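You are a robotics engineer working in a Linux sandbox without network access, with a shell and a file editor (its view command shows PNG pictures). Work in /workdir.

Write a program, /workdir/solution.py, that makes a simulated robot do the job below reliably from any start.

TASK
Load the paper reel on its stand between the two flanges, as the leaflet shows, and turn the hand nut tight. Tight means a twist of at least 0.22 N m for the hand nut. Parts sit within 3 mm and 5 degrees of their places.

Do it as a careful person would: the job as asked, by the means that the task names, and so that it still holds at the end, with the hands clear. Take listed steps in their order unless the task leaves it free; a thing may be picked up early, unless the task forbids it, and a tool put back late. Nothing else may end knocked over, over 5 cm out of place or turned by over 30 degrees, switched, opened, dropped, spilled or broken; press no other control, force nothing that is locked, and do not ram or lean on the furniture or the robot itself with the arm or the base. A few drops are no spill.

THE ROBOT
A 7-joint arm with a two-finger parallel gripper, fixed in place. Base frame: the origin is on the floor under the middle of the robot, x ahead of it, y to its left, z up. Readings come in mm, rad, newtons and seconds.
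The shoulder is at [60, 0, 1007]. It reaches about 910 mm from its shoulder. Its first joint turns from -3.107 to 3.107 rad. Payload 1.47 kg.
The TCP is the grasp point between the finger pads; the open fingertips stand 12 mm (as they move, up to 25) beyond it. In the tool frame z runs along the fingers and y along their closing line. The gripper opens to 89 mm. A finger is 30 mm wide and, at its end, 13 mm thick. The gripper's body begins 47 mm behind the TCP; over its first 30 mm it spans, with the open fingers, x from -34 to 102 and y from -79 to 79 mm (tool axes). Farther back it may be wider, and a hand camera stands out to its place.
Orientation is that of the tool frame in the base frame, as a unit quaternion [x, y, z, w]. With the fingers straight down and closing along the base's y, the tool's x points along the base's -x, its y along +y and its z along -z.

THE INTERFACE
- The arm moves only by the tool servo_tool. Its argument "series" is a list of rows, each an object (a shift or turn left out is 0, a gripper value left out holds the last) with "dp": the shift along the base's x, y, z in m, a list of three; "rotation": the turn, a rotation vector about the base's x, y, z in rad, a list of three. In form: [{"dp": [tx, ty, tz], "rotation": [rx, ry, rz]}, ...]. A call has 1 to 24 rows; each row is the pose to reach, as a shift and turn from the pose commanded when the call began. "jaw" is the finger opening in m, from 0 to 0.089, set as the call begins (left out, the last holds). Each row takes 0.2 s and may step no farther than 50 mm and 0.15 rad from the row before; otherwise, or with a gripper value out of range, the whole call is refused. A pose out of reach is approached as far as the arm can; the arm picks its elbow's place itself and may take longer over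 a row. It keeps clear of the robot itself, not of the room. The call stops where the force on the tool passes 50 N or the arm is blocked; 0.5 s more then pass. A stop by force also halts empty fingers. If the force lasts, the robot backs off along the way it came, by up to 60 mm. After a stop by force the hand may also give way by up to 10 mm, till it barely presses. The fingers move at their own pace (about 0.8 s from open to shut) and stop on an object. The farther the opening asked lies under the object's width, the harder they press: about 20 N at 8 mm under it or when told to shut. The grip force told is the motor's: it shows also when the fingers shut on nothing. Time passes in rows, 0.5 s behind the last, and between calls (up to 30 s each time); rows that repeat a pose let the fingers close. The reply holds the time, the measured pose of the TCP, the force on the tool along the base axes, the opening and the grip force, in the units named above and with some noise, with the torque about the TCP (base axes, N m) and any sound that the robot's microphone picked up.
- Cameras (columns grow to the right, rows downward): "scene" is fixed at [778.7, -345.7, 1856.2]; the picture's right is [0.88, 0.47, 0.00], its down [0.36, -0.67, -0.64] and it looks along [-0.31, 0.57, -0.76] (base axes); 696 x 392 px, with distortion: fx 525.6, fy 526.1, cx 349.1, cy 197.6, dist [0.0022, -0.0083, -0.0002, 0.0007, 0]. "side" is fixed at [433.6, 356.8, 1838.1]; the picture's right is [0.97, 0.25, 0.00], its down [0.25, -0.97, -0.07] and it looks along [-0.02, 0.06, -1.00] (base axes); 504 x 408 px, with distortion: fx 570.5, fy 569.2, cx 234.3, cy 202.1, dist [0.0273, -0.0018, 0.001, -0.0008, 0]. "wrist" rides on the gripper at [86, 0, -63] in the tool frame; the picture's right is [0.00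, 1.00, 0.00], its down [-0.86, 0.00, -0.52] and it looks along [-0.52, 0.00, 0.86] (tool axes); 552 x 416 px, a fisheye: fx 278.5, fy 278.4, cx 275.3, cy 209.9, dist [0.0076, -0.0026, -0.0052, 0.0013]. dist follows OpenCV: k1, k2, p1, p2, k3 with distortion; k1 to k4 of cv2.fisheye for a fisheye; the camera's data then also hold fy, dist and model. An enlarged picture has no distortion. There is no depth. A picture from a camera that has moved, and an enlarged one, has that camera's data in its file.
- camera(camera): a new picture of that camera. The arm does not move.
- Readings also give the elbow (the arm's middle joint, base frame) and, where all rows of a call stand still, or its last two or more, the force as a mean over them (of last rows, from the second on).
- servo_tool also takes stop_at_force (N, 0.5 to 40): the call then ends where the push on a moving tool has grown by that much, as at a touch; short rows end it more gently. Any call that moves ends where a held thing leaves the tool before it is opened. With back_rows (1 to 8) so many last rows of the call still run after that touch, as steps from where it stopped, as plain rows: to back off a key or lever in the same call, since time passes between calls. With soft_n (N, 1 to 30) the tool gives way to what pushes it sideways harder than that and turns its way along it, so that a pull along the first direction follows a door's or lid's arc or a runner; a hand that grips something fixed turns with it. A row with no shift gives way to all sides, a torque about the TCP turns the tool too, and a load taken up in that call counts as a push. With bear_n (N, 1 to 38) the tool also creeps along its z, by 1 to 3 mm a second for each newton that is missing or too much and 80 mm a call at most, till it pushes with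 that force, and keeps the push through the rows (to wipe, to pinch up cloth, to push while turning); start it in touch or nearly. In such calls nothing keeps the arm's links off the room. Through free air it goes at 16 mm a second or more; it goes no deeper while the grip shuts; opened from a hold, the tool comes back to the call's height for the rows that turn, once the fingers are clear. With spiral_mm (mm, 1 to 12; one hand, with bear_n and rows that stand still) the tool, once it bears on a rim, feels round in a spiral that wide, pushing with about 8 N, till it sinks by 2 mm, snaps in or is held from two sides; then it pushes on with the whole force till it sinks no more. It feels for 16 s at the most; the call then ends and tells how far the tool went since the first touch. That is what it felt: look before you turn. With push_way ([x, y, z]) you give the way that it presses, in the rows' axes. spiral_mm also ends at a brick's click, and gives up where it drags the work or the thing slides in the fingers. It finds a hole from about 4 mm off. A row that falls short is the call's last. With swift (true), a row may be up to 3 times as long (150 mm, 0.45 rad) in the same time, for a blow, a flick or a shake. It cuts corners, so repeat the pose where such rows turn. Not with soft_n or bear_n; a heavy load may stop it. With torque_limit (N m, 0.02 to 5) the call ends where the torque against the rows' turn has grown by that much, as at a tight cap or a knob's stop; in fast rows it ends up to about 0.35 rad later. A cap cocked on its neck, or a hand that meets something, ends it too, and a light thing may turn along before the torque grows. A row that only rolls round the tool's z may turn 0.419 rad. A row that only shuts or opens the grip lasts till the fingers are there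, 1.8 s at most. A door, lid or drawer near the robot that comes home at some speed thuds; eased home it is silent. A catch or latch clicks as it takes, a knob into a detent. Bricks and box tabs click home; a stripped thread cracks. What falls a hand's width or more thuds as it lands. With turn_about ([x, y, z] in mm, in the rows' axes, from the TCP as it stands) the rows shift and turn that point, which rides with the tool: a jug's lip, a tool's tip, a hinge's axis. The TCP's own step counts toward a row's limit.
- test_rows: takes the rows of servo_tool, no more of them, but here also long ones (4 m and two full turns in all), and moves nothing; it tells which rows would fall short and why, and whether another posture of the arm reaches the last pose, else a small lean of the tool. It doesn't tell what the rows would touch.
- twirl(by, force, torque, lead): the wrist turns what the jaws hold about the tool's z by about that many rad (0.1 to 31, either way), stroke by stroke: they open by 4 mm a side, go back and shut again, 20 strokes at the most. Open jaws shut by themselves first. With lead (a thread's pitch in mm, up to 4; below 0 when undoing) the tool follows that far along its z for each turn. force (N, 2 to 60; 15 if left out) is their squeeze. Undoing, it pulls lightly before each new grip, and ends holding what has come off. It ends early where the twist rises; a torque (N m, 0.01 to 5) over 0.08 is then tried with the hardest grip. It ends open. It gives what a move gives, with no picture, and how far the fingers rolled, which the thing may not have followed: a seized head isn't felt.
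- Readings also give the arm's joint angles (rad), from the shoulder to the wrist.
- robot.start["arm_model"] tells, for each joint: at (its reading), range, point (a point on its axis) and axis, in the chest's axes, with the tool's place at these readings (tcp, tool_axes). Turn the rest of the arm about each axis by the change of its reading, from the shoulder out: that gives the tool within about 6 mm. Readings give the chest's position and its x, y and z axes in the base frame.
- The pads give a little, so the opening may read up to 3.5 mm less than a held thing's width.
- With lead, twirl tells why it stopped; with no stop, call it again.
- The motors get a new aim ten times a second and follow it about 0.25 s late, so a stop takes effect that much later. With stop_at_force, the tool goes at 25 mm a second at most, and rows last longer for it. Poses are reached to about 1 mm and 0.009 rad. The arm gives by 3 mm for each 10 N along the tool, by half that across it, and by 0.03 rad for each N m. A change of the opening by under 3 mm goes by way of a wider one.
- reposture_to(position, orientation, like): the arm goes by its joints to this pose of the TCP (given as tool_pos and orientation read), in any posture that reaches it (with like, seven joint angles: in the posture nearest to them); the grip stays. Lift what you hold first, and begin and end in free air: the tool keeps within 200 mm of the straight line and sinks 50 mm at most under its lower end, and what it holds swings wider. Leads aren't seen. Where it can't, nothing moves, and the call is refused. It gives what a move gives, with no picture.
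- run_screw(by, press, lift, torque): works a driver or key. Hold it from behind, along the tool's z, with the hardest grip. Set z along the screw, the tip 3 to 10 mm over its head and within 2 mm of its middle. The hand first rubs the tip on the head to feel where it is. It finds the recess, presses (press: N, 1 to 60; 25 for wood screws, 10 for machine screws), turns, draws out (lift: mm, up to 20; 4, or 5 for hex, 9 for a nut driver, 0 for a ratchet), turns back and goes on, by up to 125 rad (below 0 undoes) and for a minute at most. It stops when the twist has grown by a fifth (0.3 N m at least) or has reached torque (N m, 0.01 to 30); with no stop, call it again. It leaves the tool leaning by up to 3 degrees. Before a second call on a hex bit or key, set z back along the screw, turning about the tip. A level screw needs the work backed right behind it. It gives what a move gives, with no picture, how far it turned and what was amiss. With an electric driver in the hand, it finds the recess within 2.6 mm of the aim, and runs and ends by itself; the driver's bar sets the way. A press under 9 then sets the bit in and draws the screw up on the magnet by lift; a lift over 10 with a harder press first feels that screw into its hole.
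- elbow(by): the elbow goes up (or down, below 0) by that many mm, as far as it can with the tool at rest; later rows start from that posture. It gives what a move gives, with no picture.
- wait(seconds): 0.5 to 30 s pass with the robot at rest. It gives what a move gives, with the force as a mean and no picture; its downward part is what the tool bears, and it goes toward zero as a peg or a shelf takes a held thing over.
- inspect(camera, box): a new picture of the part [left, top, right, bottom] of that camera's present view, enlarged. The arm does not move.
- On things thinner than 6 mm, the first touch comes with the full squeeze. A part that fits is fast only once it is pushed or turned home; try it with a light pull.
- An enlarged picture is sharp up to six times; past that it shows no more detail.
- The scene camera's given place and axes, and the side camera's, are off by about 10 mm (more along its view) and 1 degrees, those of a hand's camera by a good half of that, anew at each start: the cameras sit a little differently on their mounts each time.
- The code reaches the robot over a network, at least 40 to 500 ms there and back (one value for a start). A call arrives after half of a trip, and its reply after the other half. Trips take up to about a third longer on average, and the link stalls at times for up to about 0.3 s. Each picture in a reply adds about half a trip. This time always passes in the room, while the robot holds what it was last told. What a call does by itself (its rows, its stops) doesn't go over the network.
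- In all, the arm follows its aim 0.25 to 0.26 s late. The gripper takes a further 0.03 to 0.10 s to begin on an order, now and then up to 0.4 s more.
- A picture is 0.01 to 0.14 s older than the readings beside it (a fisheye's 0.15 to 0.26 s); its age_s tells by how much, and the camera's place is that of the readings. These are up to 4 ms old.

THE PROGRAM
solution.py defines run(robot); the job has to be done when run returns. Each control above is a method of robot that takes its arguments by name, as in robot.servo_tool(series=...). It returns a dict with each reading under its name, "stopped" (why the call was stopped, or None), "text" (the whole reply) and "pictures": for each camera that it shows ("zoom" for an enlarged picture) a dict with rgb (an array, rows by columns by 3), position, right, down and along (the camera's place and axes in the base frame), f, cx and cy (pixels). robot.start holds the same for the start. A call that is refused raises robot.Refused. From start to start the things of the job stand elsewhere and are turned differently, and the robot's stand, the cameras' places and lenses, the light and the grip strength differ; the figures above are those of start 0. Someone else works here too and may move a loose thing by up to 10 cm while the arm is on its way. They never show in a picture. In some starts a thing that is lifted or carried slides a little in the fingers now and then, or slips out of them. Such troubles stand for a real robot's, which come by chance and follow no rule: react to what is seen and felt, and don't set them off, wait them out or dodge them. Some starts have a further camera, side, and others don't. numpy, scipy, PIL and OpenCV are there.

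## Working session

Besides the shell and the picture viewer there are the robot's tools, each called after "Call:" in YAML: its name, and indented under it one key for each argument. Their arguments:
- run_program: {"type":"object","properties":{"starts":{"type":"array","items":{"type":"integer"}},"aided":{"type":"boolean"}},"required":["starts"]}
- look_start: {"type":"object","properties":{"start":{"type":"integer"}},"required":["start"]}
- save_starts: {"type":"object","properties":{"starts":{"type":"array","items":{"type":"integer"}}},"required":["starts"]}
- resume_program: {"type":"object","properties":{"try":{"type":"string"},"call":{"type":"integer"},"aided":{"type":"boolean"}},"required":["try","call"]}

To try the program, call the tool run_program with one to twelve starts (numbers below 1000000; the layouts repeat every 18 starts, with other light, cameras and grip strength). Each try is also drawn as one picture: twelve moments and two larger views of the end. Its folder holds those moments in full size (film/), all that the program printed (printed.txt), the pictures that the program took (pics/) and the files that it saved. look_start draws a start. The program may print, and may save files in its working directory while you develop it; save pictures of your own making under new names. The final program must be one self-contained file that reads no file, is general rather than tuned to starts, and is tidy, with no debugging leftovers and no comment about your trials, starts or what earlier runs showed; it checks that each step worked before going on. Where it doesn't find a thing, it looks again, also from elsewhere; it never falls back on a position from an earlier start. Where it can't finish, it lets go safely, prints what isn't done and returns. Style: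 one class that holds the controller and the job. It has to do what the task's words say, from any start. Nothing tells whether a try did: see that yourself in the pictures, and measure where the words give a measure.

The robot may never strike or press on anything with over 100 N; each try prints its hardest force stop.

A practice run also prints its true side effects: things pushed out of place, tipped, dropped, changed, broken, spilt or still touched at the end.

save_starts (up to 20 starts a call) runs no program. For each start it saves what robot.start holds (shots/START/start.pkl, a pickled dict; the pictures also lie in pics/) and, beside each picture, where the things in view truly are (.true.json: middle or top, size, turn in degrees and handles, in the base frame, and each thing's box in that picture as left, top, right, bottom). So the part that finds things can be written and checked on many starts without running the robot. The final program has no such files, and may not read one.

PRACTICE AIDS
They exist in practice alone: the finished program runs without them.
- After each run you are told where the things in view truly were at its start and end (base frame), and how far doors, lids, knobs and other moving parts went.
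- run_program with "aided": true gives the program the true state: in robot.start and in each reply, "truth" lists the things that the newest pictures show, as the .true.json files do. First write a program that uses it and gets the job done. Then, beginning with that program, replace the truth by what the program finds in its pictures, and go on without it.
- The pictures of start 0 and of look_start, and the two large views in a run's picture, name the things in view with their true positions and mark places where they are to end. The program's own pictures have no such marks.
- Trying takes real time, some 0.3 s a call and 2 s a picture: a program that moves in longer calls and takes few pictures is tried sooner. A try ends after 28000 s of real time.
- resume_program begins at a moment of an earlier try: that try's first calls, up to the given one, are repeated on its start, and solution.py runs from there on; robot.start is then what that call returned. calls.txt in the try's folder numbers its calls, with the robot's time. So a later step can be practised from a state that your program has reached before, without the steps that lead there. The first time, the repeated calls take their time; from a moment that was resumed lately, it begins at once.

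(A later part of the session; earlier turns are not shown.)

Call:
run_program:
  starts: [412,413,414,415,416,417,418,419,420,421,422,423]

```text
start 412: the program ran to its end; ended at 576 s after 307 calls; force stops 0; side effects: none; picture: runs/040_start412/film.png
truly, at the start (base frame, mm): bronze bush middle [627.0, 197.0, 747.0], turned -136.0 degrees; hardboard flange middle [256.0, 435.0, 761.0], turned -8.0 degrees; paper reel middle [475.0, 553.0, 770.0], turned -4.0 degrees; hardboard flange middle [471.0, 262.0, 761.0], turned -43.0 degrees; brake collar middle [587.0, 442.0, 748.0], turned 121.0 degrees; hand nut middle [579.0, 340.0, 752.0], turned 175.0 degrees
truly, at the end (base frame, mm): bronze bush middle [421.0, 421.0, 759.0], turned -94.0 degrees; hardboard flange middle [421.0, 421.0, 787.0], turned -16.0 degrees; paper reel middle [420.0, 421.0, 816.0], turned -32.0 degrees; hardboard flange middle [421.0, 421.0, 845.0], turned -25.0 degrees; brake collar middle [420.0, 421.0, 874.0], turned 130.0 degrees; hand nut middle [421.0, 421.0, 894.0], turned 168.0 degrees
Mishap: the lower flange is no longer where it was seen.
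Mishap: the lower flange slipped out of the fingers.
The hand nut holds a twist of 0.51 N m.
The reel is loaded and the hand nut is tight.

start 413: the program ran to its end; ended at 551 s after 273 calls; force stops 0; side effects: none; picture: runs/040_start413/film.png
truly, at the start (base frame, mm): bronze bush middle [295.0, 329.0, 747.0], turned 84.0 degrees; hardboard flange middle [160.0, 506.0, 761.0], turned 125.0 degrees; paper reel middle [249.0, 683.0, 770.0], turned 56.0 degrees; hardboard flange middle [480.0, 288.0, 761.0], turned -30.0 degrees; brake collar middle [345.0, 573.0, 748.0], turned 151.0 degrees; hand nut middle [570.0, 425.0, 752.0], turned -33.0 degrees
truly, at the end (base frame, mm): bronze bush middle [315.0, 456.0, 759.0], turned 91.0 degrees; hardboard flange middle [314.0, 456.0, 787.0], turned 104.0 degrees; paper reel middle [313.0, 456.0, 816.0], turned 41.0 degrees; hardboard flange middle [314.0, 456.0, 845.0], turned -15.0 degrees; brake collar middle [315.0, 457.0, 874.0], turned 135.0 degrees; hand nut middle [314.0, 456.0, 894.0], turned -35.0 degrees; leaflet middle [637.0, 643.0, 873.0], turned -45.0 degrees
The hand nut holds a twist of 0.42 N m.
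The reel is loaded and the hand nut is tight.

start 414: the program ran to its end; ended at 727 s after 308 calls; force stops 0; side effects: none; picture: runs/040_start414/film.png
truly, at the start (base frame, mm): bronze bush middle [243.0, 387.0, 747.0], turned -139.0 degrees; hardboard flange middle [194.0, 532.0, 761.0], turned -41.0 degrees; paper reel middle [387.0, 609.0, 770.0], turned 121.0 degrees; hardboard flange middle [533.0, 251.0, 761.0], turned -55.0 degrees; brake collar middle [543.0, 526.0, 748.0], turned 60.0 degrees; hand nut middle [643.0, 397.0, 752.0], turned 133.0 degrees
truly, at the end (base frame, mm): bronze bush middle [420.0, 421.0, 759.0], turned -160.0 degrees; hardboard flange middle [420.0, 421.0, 787.0], turned -65.0 degrees; paper reel middle [421.0, 421.0, 816.0], turned 105.0 degrees; hardboard flange middle [420.0, 421.0, 845.0], turned -27.0 degrees; brake collar middle [421.0, 421.0, 874.0], turned 43.0 degrees; hand nut middle [421.0, 421.0, 894.0], turned 126.0 degrees; leaflet middle [698.0, 637.0, 873.0], turned -42.0 degrees
Mishap: the brake collar slipped out of the fingers.
The hand nut holds a twist of 0.42 N m.
The reel is loaded and the hand nut is tight.

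start 415: the program ran to its end; ended at 534 s after 268 calls; force stops 0; side effects: none; picture: runs/040_start415/film.png
truly, at the start (base frame, mm): bronze bush middle [644.0, 368.0, 747.0], turned 53.0 degrees; hardboard flange middle [225.0, 514.0, 761.0], turned -42.0 degrees; paper reel middle [436.0, 579.0, 770.0], turned 47.0 degrees; hardboard flange middle [563.0, 236.0, 761.0], turned -60.0 degrees; brake collar middle [533.0, 475.0, 748.0], turned 36.0 degrees; hand nut middle [721.0, 394.0, 752.0], turned -55.0 degrees
truly, at the end (base frame, mm): bronze bush middle [420.0, 421.0, 759.0], turned 71.0 degrees; hardboard flange middle [421.0, 421.0, 787.0], turned -63.0 degrees; paper reel middle [422.0, 421.0, 816.0], turned 37.0 degrees; hardboard flange middle [421.0, 420.0, 845.0], turned -36.0 degrees; brake collar middle [421.0, 421.0, 874.0], turned 45.0 degrees; hand nut middle [421.0, 421.0, 894.0], turned -59.0 degrees
The hand nut holds a twist of 0.40 N m.
The reel is loaded and the hand nut is tight.

start 416: the program ran to its end; ended at 609 s after 324 calls; force stops 0; side effects: none; picture: runs/040_start416/film.png
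truly, at the start (base frame, mm): bronze bush middle [398.0, 439.0, 747.0], turned 24.0 degrees; hardboard flange middle [122.0, 491.0, 761.0], turned -84.0 degrees; paper reel middle [289.0, 644.0, 770.0], turned -45.0 degrees; hardboard flange middle [358.0, 268.0, 761.0], turned -33.0 degrees; brake collar middle [359.0, 520.0, 748.0], turned 16.0 degrees; hand nut middle [533.0, 419.0, 752.0], turned 33.0 degrees
truly, at the end (base frame, mm): bronze bush middle [279.0, 421.0, 759.0], turned 21.0 degrees; hardboard flange middle [280.0, 421.0, 787.0], turned -100.0 degrees; paper reel middle [280.0, 420.0, 816.0], turned -51.0 degrees; hardboard flange middle [279.0, 420.0, 845.0], turned -31.0 degrees; brake collar middle [279.0, 421.0, 874.0], turned 34.0 degrees; hand nut middle [279.0, 421.0, 894.0], turned 31.0 degrees; leaflet middle [572.0, 626.0, 873.0], turned -45.0 degrees
Mishap: the upper flange slipped out of the fingers.
The hand nut holds a twist of 0.42 N m.
The reel is loaded and the hand nut is tight.

start 417: the program ran to its end; ended at 553 s after 256 calls; force stops 0; side effects: none; picture: runs/040_start417/film.png
truly, at the start (base frame, mm): bronze bush middle [724.0, 281.0, 747.0], turned -81.0 degrees; hardboard flange middle [192.0, 439.0, 761.0], turned -44.0 degrees; paper reel middle [330.0, 643.0, 770.0], turned -26.0 degrees; hardboard flange middle [489.0, 193.0, 761.0], turned -80.0 degrees; brake collar middle [497.0, 489.0, 748.0], turned 48.0 degrees; hand nut middle [657.0, 392.0, 752.0], turned -35.0 degrees
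truly, at the end (base frame, mm): bronze bush middle [385.0, 385.0, 759.0], turned -59.0 degrees; hardboard flange middle [385.0, 386.0, 787.0], turned -65.0 degrees; paper reel middle [386.0, 385.0, 816.0], turned -44.0 degrees; hardboard flange middle [385.0, 385.0, 845.0], turned -56.0 degrees; brake collar middle [385.0, 386.0, 874.0], turned 50.0 degrees; hand nut middle [385.0, 386.0, 894.0], turned -43.0 degrees
The hand nut holds a twist of 0.49 N m.
The reel is loaded and the hand nut is tight.

start 418: the program ran to its end; ended at 506 s after 252 calls; force stops 0; side effects: none; picture: runs/040_start418/film.png
truly, at the start (base frame, mm): bronze bush middle [390.0, 554.0, 747.0], turned -41.0 degrees; hardboard flange middle [111.0, 578.0, 761.0], turned 39.0 degrees; paper reel middle [275.0, 687.0, 770.0], turned -55.0 degrees; hardboard flange middle [360.0, 316.0, 761.0], turned -20.0 degrees; brake collar middle [458.0, 512.0, 748.0], turned 179.0 degrees; hand nut middle [561.0, 348.0, 752.0], turned 119.0 degrees
truly, at the end (base frame, mm): bronze bush middle [280.0, 492.0, 759.0], turned -39.0 degrees; hardboard flange middle [279.0, 492.0, 787.0], turned 33.0 degrees; paper reel middle [279.0, 492.0, 816.0], turned -69.0 degrees; hardboard flange middle [280.0, 492.0, 845.0], turned -19.0 degrees; brake collar middle [280.0, 492.0, 874.0], turned -167.0 degrees; hand nut middle [279.0, 491.0, 894.0], turned 121.0 degrees; leaflet middle [498.0, 780.0, 873.0], turned -41.0 degrees
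The hand nut holds a twist of 0.44 N m.
The reel is loaded and the hand nut is tight.

start 419: the program ran to its end; ended at 801 s after 375 calls; force stops 0; side effects: none; picture: runs/040_start419/film.png
truly, at the start (base frame, mm): bronze bush middle [385.0, 582.0, 747.0], turned -113.0 degrees; hardboard flange middle [125.0, 580.0, 761.0], turned -43.0 degrees; paper reel middle [302.0, 710.0, 770.0], turned -65.0 degrees; hardboard flange middle [401.0, 325.0, 761.0], turned -50.0 degrees; brake collar middle [481.0, 456.0, 748.0], turned -84.0 degrees; hand nut middle [611.0, 448.0, 752.0], turned -44.0 degrees
truly, at the end (base frame, mm): bronze bush middle [350.0, 491.0, 759.0], turned -126.0 degrees; hardboard flange middle [349.0, 492.0, 787.0], turned -75.0 degrees; paper reel middle [349.0, 492.0, 816.0], turned -61.0 degrees; hardboard flange middle [349.0, 491.0, 845.0], turned -34.0 degrees; brake collar middle [350.0, 492.0, 874.0], turned -119.0 degrees; hand nut middle [350.0, 492.0, 894.0], turned -45.0 degrees; leaflet middle [649.0, 685.0, 873.0], turned -43.0 degrees
Mishap: the lower flange slipped out of the fingers.
Mishap: the reel slipped out of the fingers.
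The hand nut holds a twist of 0.39 N m.
The reel is loaded and the hand nut is tight.

start 420: the program ran to its end; ended at 544 s after 265 calls; force stops 0; side effects: none; picture: runs/040_start420/film.png
truly, at the start (base frame, mm): bronze bush middle [608.0, 434.0, 747.0], turned -47.0 degrees; hardboard flange middle [57.0, 595.0, 761.0], turned -46.0 degrees; paper reel middle [227.0, 736.0, 770.0], turned -72.0 degrees; hardboard flange middle [365.0, 394.0, 761.0], turned -60.0 degrees; brake collar middle [324.0, 647.0, 748.0], turned 73.0 degrees; hand nut middle [473.0, 492.0, 752.0], turned 157.0 degrees; new element middle [573.0, 43.0, 756.0], turned -45.0 degrees
truly, at the end (base frame, mm): bronze bush middle [279.0, 492.0, 759.0], turned 54.0 degrees; hardboard flange middle [279.0, 491.0, 787.0], turned -80.0 degrees; paper reel middle [280.0, 491.0, 816.0], turned -80.0 degrees; hardboard flange middle [280.0, 492.0, 845.0], turned -81.0 degrees; brake collar middle [279.0, 492.0, 874.0], turned 88.0 degrees; hand nut middle [279.0, 492.0, 894.0], turned 148.0 degrees; leaflet middle [593.0, 650.0, 873.0], turned -45.0 degrees
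The hand nut holds a twist of 0.51 N m.
The reel is loaded and the hand nut is tight.

start 421: the program ran to its end; ended at 803 s after 407 calls; force stops 0; side effects: none; picture: runs/040_start421/film.png
truly, at the start (base frame, mm): bronze bush middle [208.0, 412.0, 747.0], turned -56.0 degrees; hardboard flange middle [95.0, 566.0, 761.0], turned -48.0 degrees; paper reel middle [339.0, 611.0, 770.0], turned 145.0 degrees; hardboard flange middle [452.0, 340.0, 761.0], turned -81.0 degrees; brake collar middle [477.0, 557.0, 748.0], turned -176.0 degrees; hand nut middle [642.0, 406.0, 752.0], turned 130.0 degrees; new element middle [608.0, 7.0, 756.0], turned -45.0 degrees
truly, at the end (base frame, mm): bronze bush middle [315.0, 456.0, 759.0], turned -70.0 degrees; hardboard flange middle [315.0, 456.0, 787.0], turned -53.0 degrees; paper reel middle [314.0, 456.0, 816.0], turned 118.0 degrees; hardboard flange middle [315.0, 456.0, 845.0], turned -61.0 degrees; brake collar middle [315.0, 457.0, 874.0], turned -169.0 degrees; hand nut middle [314.0, 456.0, 894.0], turned 144.0 degrees; leaflet middle [605.0, 696.0, 873.0], turned -43.0 degrees
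Mishap: the lower flange slipped out of the fingers.
Mishap: the reel slipped out of the fingers.
Mishap: the hand nut slipped out of the fingers.
The hand nut holds a twist of 0.43 N m.
The reel is loaded and the hand nut is tight.

start 422: the program ran to its end; ended at 861 s after 445 calls; force stops 0; side effects: none; picture: runs/040_start422/film.png
truly, at the start (base frame, mm): bronze bush middle [683.0, 255.0, 747.0], turned -96.0 degrees; hardboard flange middle [194.0, 509.0, 761.0], turned 72.0 degrees; paper reel middle [330.0, 664.0, 770.0], turned -39.0 degrees; hardboard flange middle [360.0, 304.0, 761.0], turned -36.0 degrees; brake collar middle [478.0, 385.0, 748.0], turned 66.0 degrees; hand nut middle [530.0, 522.0, 752.0], turned 112.0 degrees
truly, at the end (base frame, mm): bronze bush middle [350.0, 421.0, 759.0], turned 2.0 degrees; hardboard flange middle [350.0, 421.0, 787.0], turned 48.0 degrees; paper reel middle [350.0, 421.0, 816.0], turned -59.0 degrees; hardboard flange middle [350.0, 420.0, 845.0], turned -52.0 degrees; brake collar middle [349.0, 421.0, 874.0], turned 21.0 degrees; hand nut middle [350.0, 421.0, 894.0], turned 67.0 degrees; leaflet middle [645.0, 639.0, 873.0], turned -48.0 degrees
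Mishap: the hand nut slipped out of the fingers.
Mishap: the hand nut slipped out of the fingers.
Mishap: the hand nut slipped out of the fingers.
Mishap: the hand nut slipped out of the fingers.
The hand nut holds a twist of 0.44 N m.
The reel is loaded and the hand nut is tight.

start 423: the program ran to its end; ended at 567 s after 256 calls; force stops 0; side effects: none; picture: runs/040_start423/film.png
truly, at the start (base frame, mm): bronze bush middle [412.0, 510.0, 747.0], turned 128.0 degrees; hardboard flange middle [138.0, 529.0, 761.0], turned -37.0 degrees; paper reel middle [298.0, 647.0, 770.0], turned 165.0 degrees; hardboard flange middle [467.0, 218.0, 761.0], turned -75.0 degrees; brake collar middle [555.0, 373.0, 748.0], turned 54.0 degrees; hand nut middle [592.0, 455.0, 752.0], turned -24.0 degrees
truly, at the end (base frame, mm): bronze bush middle [350.0, 421.0, 759.0], turned 156.0 degrees; hardboard flange middle [350.0, 421.0, 787.0], turned -61.0 degrees; paper reel middle [350.0, 422.0, 816.0], turned 145.0 degrees; hardboard flange middle [350.0, 421.0, 845.0], turned -50.0 degrees; brake collar middle [349.0, 421.0, 874.0], turned 73.0 degrees; hand nut middle [350.0, 421.0, 894.0], turned -34.0 degrees
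The hand nut holds a twist of 0.43 N m.
The reel is loaded and the hand nut is tight.
```

```bash
cd /workdir && wc -l solution.py && python3 -m py_compile solution.py && echo compiled; grep -n "DEBUG\|imwrite\|open(\|truth\|pickle" solution.py; grep -n "^class \|^def \|^import \|^from " solution.py; ls -la --time-style=full-iso solution.py; ls | tail -20
```

```text
1224 solution.py
compiled
6:from contextlib import suppress
7:from itertools import product
8:from types import SimpleNamespace as Record
10:import cv2
11:import numpy as np
12:from scipy.optimize import least_squares
13:from scipy.spatial.transform import Rotation
76:class ReelLoader:
1223:def run(robot):
-rw-r--r-- 1 agent agent 64981 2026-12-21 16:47:45.211973917 +0000 solution.py
__pycache__
dev
pics
runs
shots
solution.py
start0
```

```bash
cd /workdir && sed -n 1,420p solution.py
```

```text
"""Loads the paper reel on its stand between the two flanges and turns the hand nut tight.

The leaflet's order, from the bottom up: bush, flange (cone up), reel, flange (cone down),
brake collar, hand nut. Lengths are in mm, angles in rad, places in the base frame.
"""
from contextlib import suppress
from itertools import product
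from types import SimpleNamespace as Record

import cv2
import numpy as np
from scipy.optimize import least_squares
from scipy.spatial.transform import Rotation

UP = np.array([0.0, 0.0, 1.0])
CAMERA = np.array([86.0, 0.0, -63.0])  # nominal place of the wrist camera in the tool frame
CELL = 3.0                             # size of a cell of the bench map
PLATE, SPINDLE = 12.0, 156.5           # top of the stand's plate and spindle over the bench
NEAR = 290.0                           # the hand crosses the bench this near the spindle
ZONE = 450.0                           # unknown things farther than this from the spindle count as tall
SNUG, TIGHT = 0.3, 0.38                # N m for the hand nut; the job asks for 0.22

# The hand's tilts for shifting a part on the bench, and for turning a fallen one up.
TILTS = (0.35, 0.2, 0.5, 0.0, 0.62, 0.73)
LEANS = (-0.6, -0.45, -0.3, -0.15, 0.0, 0.3, 0.6, 0.85)

# Colours are (middle, spread) of log red/green, log blue/green and log brightness,
# each relative to the bench.
GREEN = ((0.0, 0.0, -0.1), (0.09, 0.09, 0.7))
BLUE = ((-0.03, 0.19, -0.17), (0.1, 0.1, 0.4))
TAN = ((0.39, -0.11, 0.1), (0.17, 0.13, 0.45))
BRONZE = ((0.4, -0.55, -0.25), (0.22, 0.3, 0.6))
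GLINT = ((0.2, -0.25, 0.35), (0.2, 0.25, 0.4))
BRASS = ((0.37, -0.8, -0.55), (0.2, 0.35, 0.8))
WHITE = ((0.17, 0.17, 0.5), (0.13, 0.13, 0.35))
RED = ((1.0, 0.04, -0.35), (0.5, 0.25, 0.6))
BLACK = ((0.15, 0.12, -0.85), (0.16, 0.16, 0.55))
DARK = ((0.12, 0.1, -1.5), (0.18, 0.18, 0.6))

# colours: of the upper face, which is a ring with the radii 'face'; shades: of the other sides
# body: radius and thickness of the coloured disc; solids: cylinders as (radius, height)
# edges: circles as (radius, depth under the top), a hole's radius below 0
# seat: height of the foot over the bench when loaded; gap: how far above it the hand must stop
# width, level, side: what the pads hold, how high over the foot and how far from the axis
# tilts: the hand's tilts that can thread the part, the best one first
CONE_UP = dict(cone_up=True, solids=((82, 20), (26, 42)), edges=((82, 22), (20.6, 0), (-10, 0)),
               width=50, level=20)
CONE_DOWN = dict(cone_up=False, solids=((82, 26), (20, 42)), edges=((82, 16), (20.1, 0), (-10, 0)),
                 width=40, level=28.5)
FLANGE = dict(radius=82, height=42, colours=(TAN,), face=(35, 78), body=(82, 4))
PARTS = (
    dict(name="bush", radius=19, height=14, colours=(BRONZE, GLINT), face=(11, 17), shades=(BRASS,),
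         body=(19, 14), solids=((19, 14),), edges=((18.5, 0), (-10, 0)),
         seat=12, width=38, level=1.5, tilts=(0.73,)),
    dict(name="lower flange", **FLANGE, **CONE_UP, seat=26, tilts=(0.73,)),
    dict(name="reel", radius=64, height=60, colours=(WHITE,), face=(33, 60),
         body=(64, 60), solids=((64, 60),), edges=((64, 0), (-28.9, 0)),
         seat=46, gap=16, width=43, level=33, side=42.5, tilts=(0.35, 0.5, 0.2, 0.0)),
    dict(name="upper flange", **FLANGE, **CONE_DOWN, seat=84, tilts=(0.5, 0.35, 0.62, 0.2, 0.73, 0.0)),
    dict(name="brake collar", radius=21, height=16, colours=(RED,), face=(11, 19),
         body=(21, 16), solids=((21, 16),), edges=((20.5, 0), (-10, 0)),
         seat=126, width=42, level=1.5, tilts=(0.0, 0.2, 0.35, 0.5, 0.62, 0.73)),
    dict(name="hand nut", radius=23, height=24, colours=(BLACK,), face=(7, 17), shades=(DARK, BRASS),
         body=(21.5, 16), solids=((23, 24),), edges=((15.5, 0), (-6.6, 0)),
         seat=142, gap=9.5, width=44, level=2.5, tilts=(0.35, 0.2, 0.5, 0.62, 0.73, 0.0)),
)

# top, axis: where a part was last seen; astray: it may lie anywhere and any way up
DEFAULTS = dict(shades=(), gap=0, side=0, cone_up=False,
                top=None, axis=UP, shunned=(), missed=False, astray=False, loaded=False)
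STAND = Record(colours=(BLUE,), face=(15, 70), radius=85)
TIP = Record(edges=((5.0, 0),), radius=5)
RIM = Record(edges=((82.0, 0),), radius=82)


class ReelLoader:
    """The controller and the job. A step that fails raises RuntimeError and is tried anew."""

    def __init__(self, robot):
        self.robot = robot
        self.reading = robot.start
        self.shoulder = np.array(robot.start["chest position"]) + robot.start["arm_model"]["point"][0]
        self.bench = 740.0
        self.spindle = None
        self.parts = [Record(order=order, **{**DEFAULTS, **part}) for order, part in enumerate(PARTS)]
        self.bush, self.lower, self.reel, self.upper, self.collar, self.nut = self.parts
        self.plate_axes = self.clutter = self.room = self.held = None
        self.lens = robot.start["pictures"]["wrist"]
        self.lens_turn = self.turn.inv() * self.picture_turn(self.lens)
        self.mount = np.r_[self.lens_turn.inv().apply(CAMERA), 0, 0, 0]
        self.set_map(self.shoulder, 950)

    # ------------------------------------------------------------------ moving

    @property
    def place(self):
        return np.array(self.reading["tool_pos"], float)

    @property
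    def turn(self):
        return Rotation.from_quat(self.reading["orientation"])

    @property
    def opening(self):
        return self.reading["gripper_width"]

    @staticmethod
    def unit(vectors):
        return vectors / np.linalg.norm(vectors, axis=-1, keepdims=True)

    @staticmethod
    def apart(points, point):
        """Distances from a point as seen from above."""
        return np.linalg.norm(points[..., :2] - point[:2], axis=-1)

    @staticmethod
    def tipped(axis):
        """The least turn that takes the vertical to an axis."""
        return Rotation.from_quat([-axis[1], axis[0], 0, np.linalg.norm(axis) + axis[2]])

    def heading(self, point):
        return np.arctan2(*(point - self.shoulder)[1::-1])

    def attitude(self, point, twist=0.0, tilt=0.0):
        """Fingers down with the camera on the far side, then tilted outward and twisted."""
        return Rotation.from_euler("ZY", [self.heading(point) + np.pi + twist, np.pi + tilt])

    def twist(self, point, turn):
        closing = turn.apply([0, 1, 0])
        return (np.arctan2(closing[1], closing[0]) - self.heading(point) + 1.5 * np.pi) % (2 * np.pi) - np.pi

    def servo(self, rows, **options):
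        self.reading = self.robot.servo_tool(series=rows, **options)
        stopped = self.reading["stopped"]
        if self.held and (self.opening < self.held.part.width - 11 or "left the tool" in (stopped or "")):
            part, self.held = self.held.part, None
            part.astray = True
            raise RuntimeError(f"the {part.name} slipped out of the fingers")
        return stopped

    def move(self, place, turn=None, pace=30.0, again=True):
        """Goes through free air in a straight line, starting and ending gently."""
        shift = place - self.place
        spin = np.zeros(3) if turn is None else (turn * self.turn.inv()).as_rotvec()
        count = int(max(np.linalg.norm(shift), 335 * np.linalg.norm(spin)) / pace) + 1
        if count > 23:
            self.move(self.place + shift / 2, Rotation.from_rotvec(spin / 2) * self.turn, pace)
            self.move(place, turn, pace)
            return
        shares = [*(1 - np.cos(np.linspace(0, np.pi, count + 1)[1:])) / 2, 1]
        stopped = self.servo([dict(dp=list(shift * s / 1000), rotation=list(spin * s)) for s in shares])
        if not stopped and np.linalg.norm(place - self.place) < 8:
            return
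        if stopped or not again or np.linalg.norm(self.reading["force"]) > 8:
            raise RuntimeError(f"the arm did not get there ({stopped or 'it fell short'})")
        self.move(place, turn, pace, again=False)

    def settle(self, place, turn=None, pace=30.0):
        """Moves, then trims what is left."""
        self.move(place, turn, pace)
        if np.linalg.norm(place - self.place) > 1.3:
            self.move(place)

    def feel(self, place, force, pace=5.0):
        """Goes slowly toward a place; tells whether it touched something on the way."""
        shift = place - self.place
        count = min(24, int(np.linalg.norm(shift) / pace) + 1)
        rows = [dict(dp=list(shift * row / count / 1000)) for row in range(1, count + 1)]
        return bool(self.servo(rows, stop_at_force=force))

    def lower_to(self, height, force=6):
        """Goes down until something stops it. The hand gives way at each touch, which frees what binds."""
        for _ in range(15):
            before = self.place[2]
            touched = self.feel(np.r_[self.place[:2], height], force)
            if not touched or before - self.place[2] < 1.5 or self.place[2] - height < 4:
                break

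    def jaw(self, opening, shift=(0, 0, 0), rows=4):
        self.servo([dict(dp=list(np.array(shift) / 1000))] * rows, jaw=min(opening, 89) / 1000)

    def above(self, point, level):
        """Where to pass over a point. Far out, things of the next workplace may overhang the bench."""
        if point[2] >= level - 3:
            return point
        return np.r_[(point if self.spindle is None else self.drawn_in(point, self.spindle, NEAR))[:2], level]

    def travel(self, place, turn):
        """Goes up, across above the spindle's tip, and down."""
        pace = 20.0 if self.held else 30.0
        under = self.place[2] - self.held_top()[2] + self.held.part.height if self.held else 30
        level = self.bench + SPINDLE + 22 + max(under, 26)
        if self.place[2] < level - 3:
            self.move(self.above(self.place, level), pace=pace)
            if self.held and self.held.sound:
                self.check_hold()
        over = self.above(place, level)
        twist = self.twist(place, turn) - self.twist(self.place, self.turn)
        if abs(twist) > 2:
            middle = (self.place + over) / 2
            swing = twist / 2 + self.heading(middle) - self.heading(self.place)
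            self.move(middle, Rotation.from_rotvec(swing * UP) * self.turn, pace)
        self.move(over, turn, pace)
        if not self.held:
            self.untwist()
        if place[2] < over[2]:
            self.move(place, pace=pace)

    def rise(self):
        """Lifts the empty hand clear of the spindle and opens it wide."""
        self.move(self.place + 40 * UP, pace=8)
        self.move(self.above(self.place, self.bench + SPINDLE + 52))
        self.jaw(89)

    def aim(self, target, distance, twist=0.0, tilt=0.54):
        """Puts the wrist camera at a distance from a target, looking at it, as far as the arm reaches."""
        target = self.drawn_in(target, self.shoulder, 780)
        turn = self.attitude(target, twist, tilt)
        self.travel(target - distance * (turn * self.lens_turn).apply(UP) - turn.apply(CAMERA), turn)

    def reposture(self, turn, if_swung=False):
        """Turns the hand on the spot with elbow and wrist in their plain posture."""
        joints, heading = self.reading["joint angles"], self.heading(self.place)
        outward, left, _ = (Rotation.from_rotvec(-heading * UP) * turn).apply(UP)
        roll = np.arctan2(left, 0.85 - outward)
        if not if_swung or abs(joints[2]) > 1.1 or abs(joints[4] - roll) > 0.5 or joints[5] < 0.1:
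            plain = [heading, 0, 0, 2.2, roll, 0.7, -roll - self.twist(self.place, turn)]
            self.reading = self.robot.reposture_to(position=self.reading["tool_pos"], like=plain,
                                                   orientation=turn.as_quat().tolist())

    def untwist(self):
        """Brings elbow and wrist back if they have swung far."""
        with suppress(self.robot.Refused):
            self.reposture(self.turn, if_swung=True)

    def beside(self, point, outward, left):
        heading = self.heading(point)
        return point + Rotation.from_rotvec(heading * UP).apply([outward, left, 0])

    @staticmethod
    def drawn_in(point, middle, limit):
        """The nearest point, at the same height, that is within a limit of a middle."""
        away = (point - middle) * [1, 1, 0]
        return point - away * (1 - limit / max(limit, np.linalg.norm(away)))

    # ------------------------------------------------------------------ pictures

    @staticmethod
    def picture_turn(picture):
        return Rotation.from_matrix(np.column_stack([picture["right"], picture["down"], picture["along"]]))

    def view(self, picture, tcp=None):
        """A picture with its geometry; the wrist camera's place follows from the TCP's."""
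        view = Record(rgb=picture["rgb"], fisheye=picture.get("model") == "fisheye",
                      dist=picture.get("dist"), middle=np.array([picture["cx"], picture["cy"]]),
                      focal=np.array([picture["f"], picture.get("fy", picture["f"])]),
                      base=np.array(picture["position"] if tcp is None else tcp), on_hand=tcp is not None,
                      bench=np.zeros(3, np.float32),
                      told_turn=self.picture_turn(picture))
        return self.mounted(view, np.zeros(6) if tcp is None else self.mount)

    @staticmethod
    def mounted(view, mount):
        """Corrects a view for how the camera really sits on its mount."""
        view.place = view.base + view.told_turn.apply(mount[:3])
        view.axes = (view.told_turn * Rotation.from_rotvec(mount[3:])).as_matrix()
        return view

    def look(self, camera="wrist"):
        picture = self.robot.camera(camera=camera)["pictures"][camera]
        return self.view(picture, self.place if camera == "wrist" else None)

    def zoom(self, point, radius):
        """An enlarged wrist picture of what lies within a radius of a point."""
        whole = self.view(self.lens, self.place)
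        whole.told_turn = self.turn * self.lens_turn
        pixels = self.project(self.mounted(whole, self.mount), self.rings(Record(edges=((radius, 0),)), point))
        size = np.array(whole.rgb.shape[1::-1])
        first = np.clip(pixels.min(0), 0, size - 40)
        box = np.r_[first, np.clip(pixels.max(0), first + 40, size)]
        reply = self.robot.inspect(camera="wrist", box=[int(edge) for edge in box])
        return self.view(reply["pictures"]["zoom"], self.place)

    @staticmethod
    def project(view, points):
        ray = (points - view.place) @ view.axes
        side, depth = ray[..., :2], ray[..., 2:]
        if view.fisheye:
            off = np.linalg.norm(side, axis=-1, keepdims=True) + 1e-9
            angle = np.minimum(np.arctan2(off, depth), 1.4)
            flat = side / off * angle * np.polyval([*view.dist[::-1], 1], angle ** 2)
        else:
            flat = side / np.maximum(depth, 1.0)
        return view.middle + view.focal * flat

    @staticmethod
    def sample(image, pixels):
        pixels = pixels.astype(np.float32)
        return cv2.remap(image, pixels[..., 0], pixels[..., 1], cv2.INTER_LINEAR,
                         borderMode=cv2.BORDER_REPLICATE)

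    # ------------------------------------------------------------------ finding things by colour

    def set_map(self, middle, half):
        steps = np.arange(-half, half, CELL)
        self.grid = middle[:2] + np.dstack(np.meshgrid(steps, steps))
        away = self.apart(self.grid, self.shoulder)
        self.workspace = (away > 250) & (away < 1000)

    def on_map(self, layer, points):
        cells = np.clip(np.rint((points[..., :2] - self.grid[0, 0]) / CELL).astype(int), 0, len(layer) - 1)
        return layer[cells[..., 1], cells[..., 0]]

    def tints(self, view):
        """A picture's colours as logarithms. Where the open fingers hide things, they match nothing."""
        red, green, blue = cv2.split(np.log(cv2.GaussianBlur(view.rgb, (0, 0), 0.6).astype(np.float32) + 8))
        tints = np.dstack([red - green, blue - green, (red + green + blue) / 3])
        finger = np.array([(x, y, z) for x in (-17, 17) for y, z in ((41, 15), (60, 15), (34, -47), (80, -47))])
        for side in (-1, 1) if view.on_hand else ():
            corners = view.base + (view.told_turn * self.lens_turn.inv()).apply(finger * [1, side, 1])
            cv2.fillConvexPoly(tints, cv2.convexHull(np.int32(self.project(view, corners))), (99, 99, 99))
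        return tints

    def chart(self, view, height):
        """A picture laid out on a level plane, in colours relative to the bench's."""
        pixels = self.project(view, np.dstack([self.grid, np.full(self.workspace.shape, height)]))
        seen = ((pixels > 0) & (pixels < np.array(view.rgb.shape[1::-1]) - 1)).all(-1) & self.workspace
        tints = self.sample(self.tints(view), pixels)
        red, blue, bright = cv2.split(tints)
        bench = seen & (np.abs(red + blue + 0.38) < 0.22) & (np.abs(red - blue) < 0.4) & (bright > 3.9)
        if bench.sum() < 500:
            return np.full_like(tints, 9)
        for _ in range(3):
            view.bench = np.median(tints[bench], 0) if bench.any() else view.bench
            bench = seen & (np.abs(tints - view.bench) < [0.05, 0.05, 0.5]).all(-1)
        return np.where(seen[..., None], tints - view.bench, np.float32(9))

    @staticmethod
    def likeness(tints, *colours):
        return np.max([np.exp(-0.25 * (((tints - middle) / spread) ** 2).sum(-1) ** 2)
                       for middle, spread in np.float32(colours)], 0)

    @staticmethod
    def band(layer, inner, outer):
        """The mean of a layer over a ring round each cell."""
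        half = int(outer / CELL) + 1
        away = CELL * np.hypot(*np.mgrid[-half:half + 1, -half:half + 1])
        kernel = ((away >= inner) & (away <= outer)).astype(np.float32)
        return cv2.filter2D(layer, -1, kernel / kernel.sum(), borderType=cv2.BORDER_CONSTANT)

    def spot(self, view, thing, height):
        """Places where a ring of the thing's size and colour lies on the bench, the best first."""
        tints = self.chart(view, height)
        like = self.likeness(tints, *thing.colours)
        score = self.band(like, *thing.face) - 1.5 * self.band(like, thing.radius + 6, thing.radius + 15)
        ground = self.likeness(tints, GREEN, BLUE)
        score *= np.minimum(1, 3 * self.band(ground, thing.radius + 5, thing.radius + 20))
        places = []
        while len(places) < 3 and score.max() > 0.38:
            place = self.grid[np.unravel_index(score.argmax(), score.shape)]
            places.append(np.r_[place, height])
            score[self.apart(self.grid, place) < 1.5 * thing.radius] = 0
        return places

    # ------------------------------------------------------------------ measuring things by their edges

    def rings(self, thing, top, axis=UP):
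        angle = np.linspace(0, 2 * np.pi, 72, endpoint=False)
        points = [np.column_stack([abs(radius) * np.cos(angle), radius * np.sin(angle), np.full(72, -depth)])
                  for radius, depth in thing.edges]
        return top + self.tipped(axis).apply(np.vstack(points))

    def outline(self, view, thing, top, axis):
        """The thing's edges in a picture, and the directions that lead off its upper faces."""
        pixels = self.project(view, self.rings(thing, top, axis)).reshape(len(thing.edges), -1, 2)
        along = (np.roll(pixels, -1, 1) - np.roll(pixels, 1, 1)).reshape(-1, 2)
        return pixels.reshape(-1, 2), self.unit(along[:, ::-1] * [-1, 1])

    def search(self, view, logs, thing, guess, reach, rise, axis):
        """The place near a guess where most of the thing's edges lie along edges of the picture."""
        scale = view.focal[0] / np.linalg.norm(guess - view.place)
        step = max(reach / 18, 1.5 / scale)
        blur = max(1.0, 0.55 * step * scale)
        down, right = np.gradient(cv2.GaussianBlur(logs, (0, 0), blur), axis=(0, 1))
        grain = np.dstack([(right ** 2 - down ** 2).sum(-1), 2 * (right * down).sum(-1)])
        grain /= np.linalg.norm(grain, axis=-1, keepdims=True) + (0.05 / blur) ** 2
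        steps = np.arange(-reach, reach + step / 2, step)
        shifts = np.stack(np.meshgrid(steps, steps, 0.0), -1).reshape(-1, 3)
        sight = (view.place - guess) / (view.place - guess)[2]
        finds = []
        for lift in np.linspace(-rise, rise, 1 + 2 * int(np.ceil(rise / 3))):
            middle = guess + lift * sight
            across = self.outline(view, thing, middle, axis)[1]
            wanted = np.column_stack([across[:, 0] ** 2 - across[:, 1] ** 2, 2 * across.prod(1)])
            pixels = self.project(view, self.rings(thing, middle, axis) + shifts[:, None])
            score = (self.sample(grain, pixels) * wanted).sum(-1).mean(-1)
            finds.append((score.max(), middle + shifts[score.argmax()]))
        return max(finds, key=lambda find: find[0])[1], blur

    def fit(self, view, thing, guess, reach, rise=0.0, axis=None):
        """Fits the thing's circular edges within reach (sideways) and rise (in height) of a guess.

        Gives the middle of its top, its axis, and the share of its edges that were found there.
        The axis stays upright unless a guess is given for it.
        """
        logs = np.log(view.rgb.astype(np.float32) + 12)
        slant = np.zeros(2) if axis is None else axis[:2] / axis[2]
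        top, blur = self.search(view, logs, thing, guess, reach, rise, [*slant, 1])
        logs = cv2.GaussianBlur(logs, (0, 0), 0.9)
        pose, expected = np.r_[top, slant], np.r_[guess, slant]
        stiffness = np.r_[0, 0, 0.05 if rise else 100, [1e4 if axis is None else 1] * 2]
        for window in (2 * blur + 3, blur + 3, 3, 2):
            pixels, across = self.outline(view, thing, pose[:3], [*pose[3:], 1])
            offsets = np.arange(-window - 0.75, window + 0.8, 0.25)
            profile = self.sample(logs, pixels[:, None] + offsets[:, None] * across[:, None])
            slope = np.linalg.norm(profile[:, 6:] - profile[:, :-6], axis=-1)
            inner = slope[:, 1:-1]
            peaks = (inner >= slope[:, :-2]) & (inner > slope[:, 2:])
            peaks &= inner > np.maximum(0.05, 0.35 * slope.max(1, keepdims=True))
            found, edges = peaks.any(1), pixels + offsets[4:-4][peaks.argmax(1), None] * across
```

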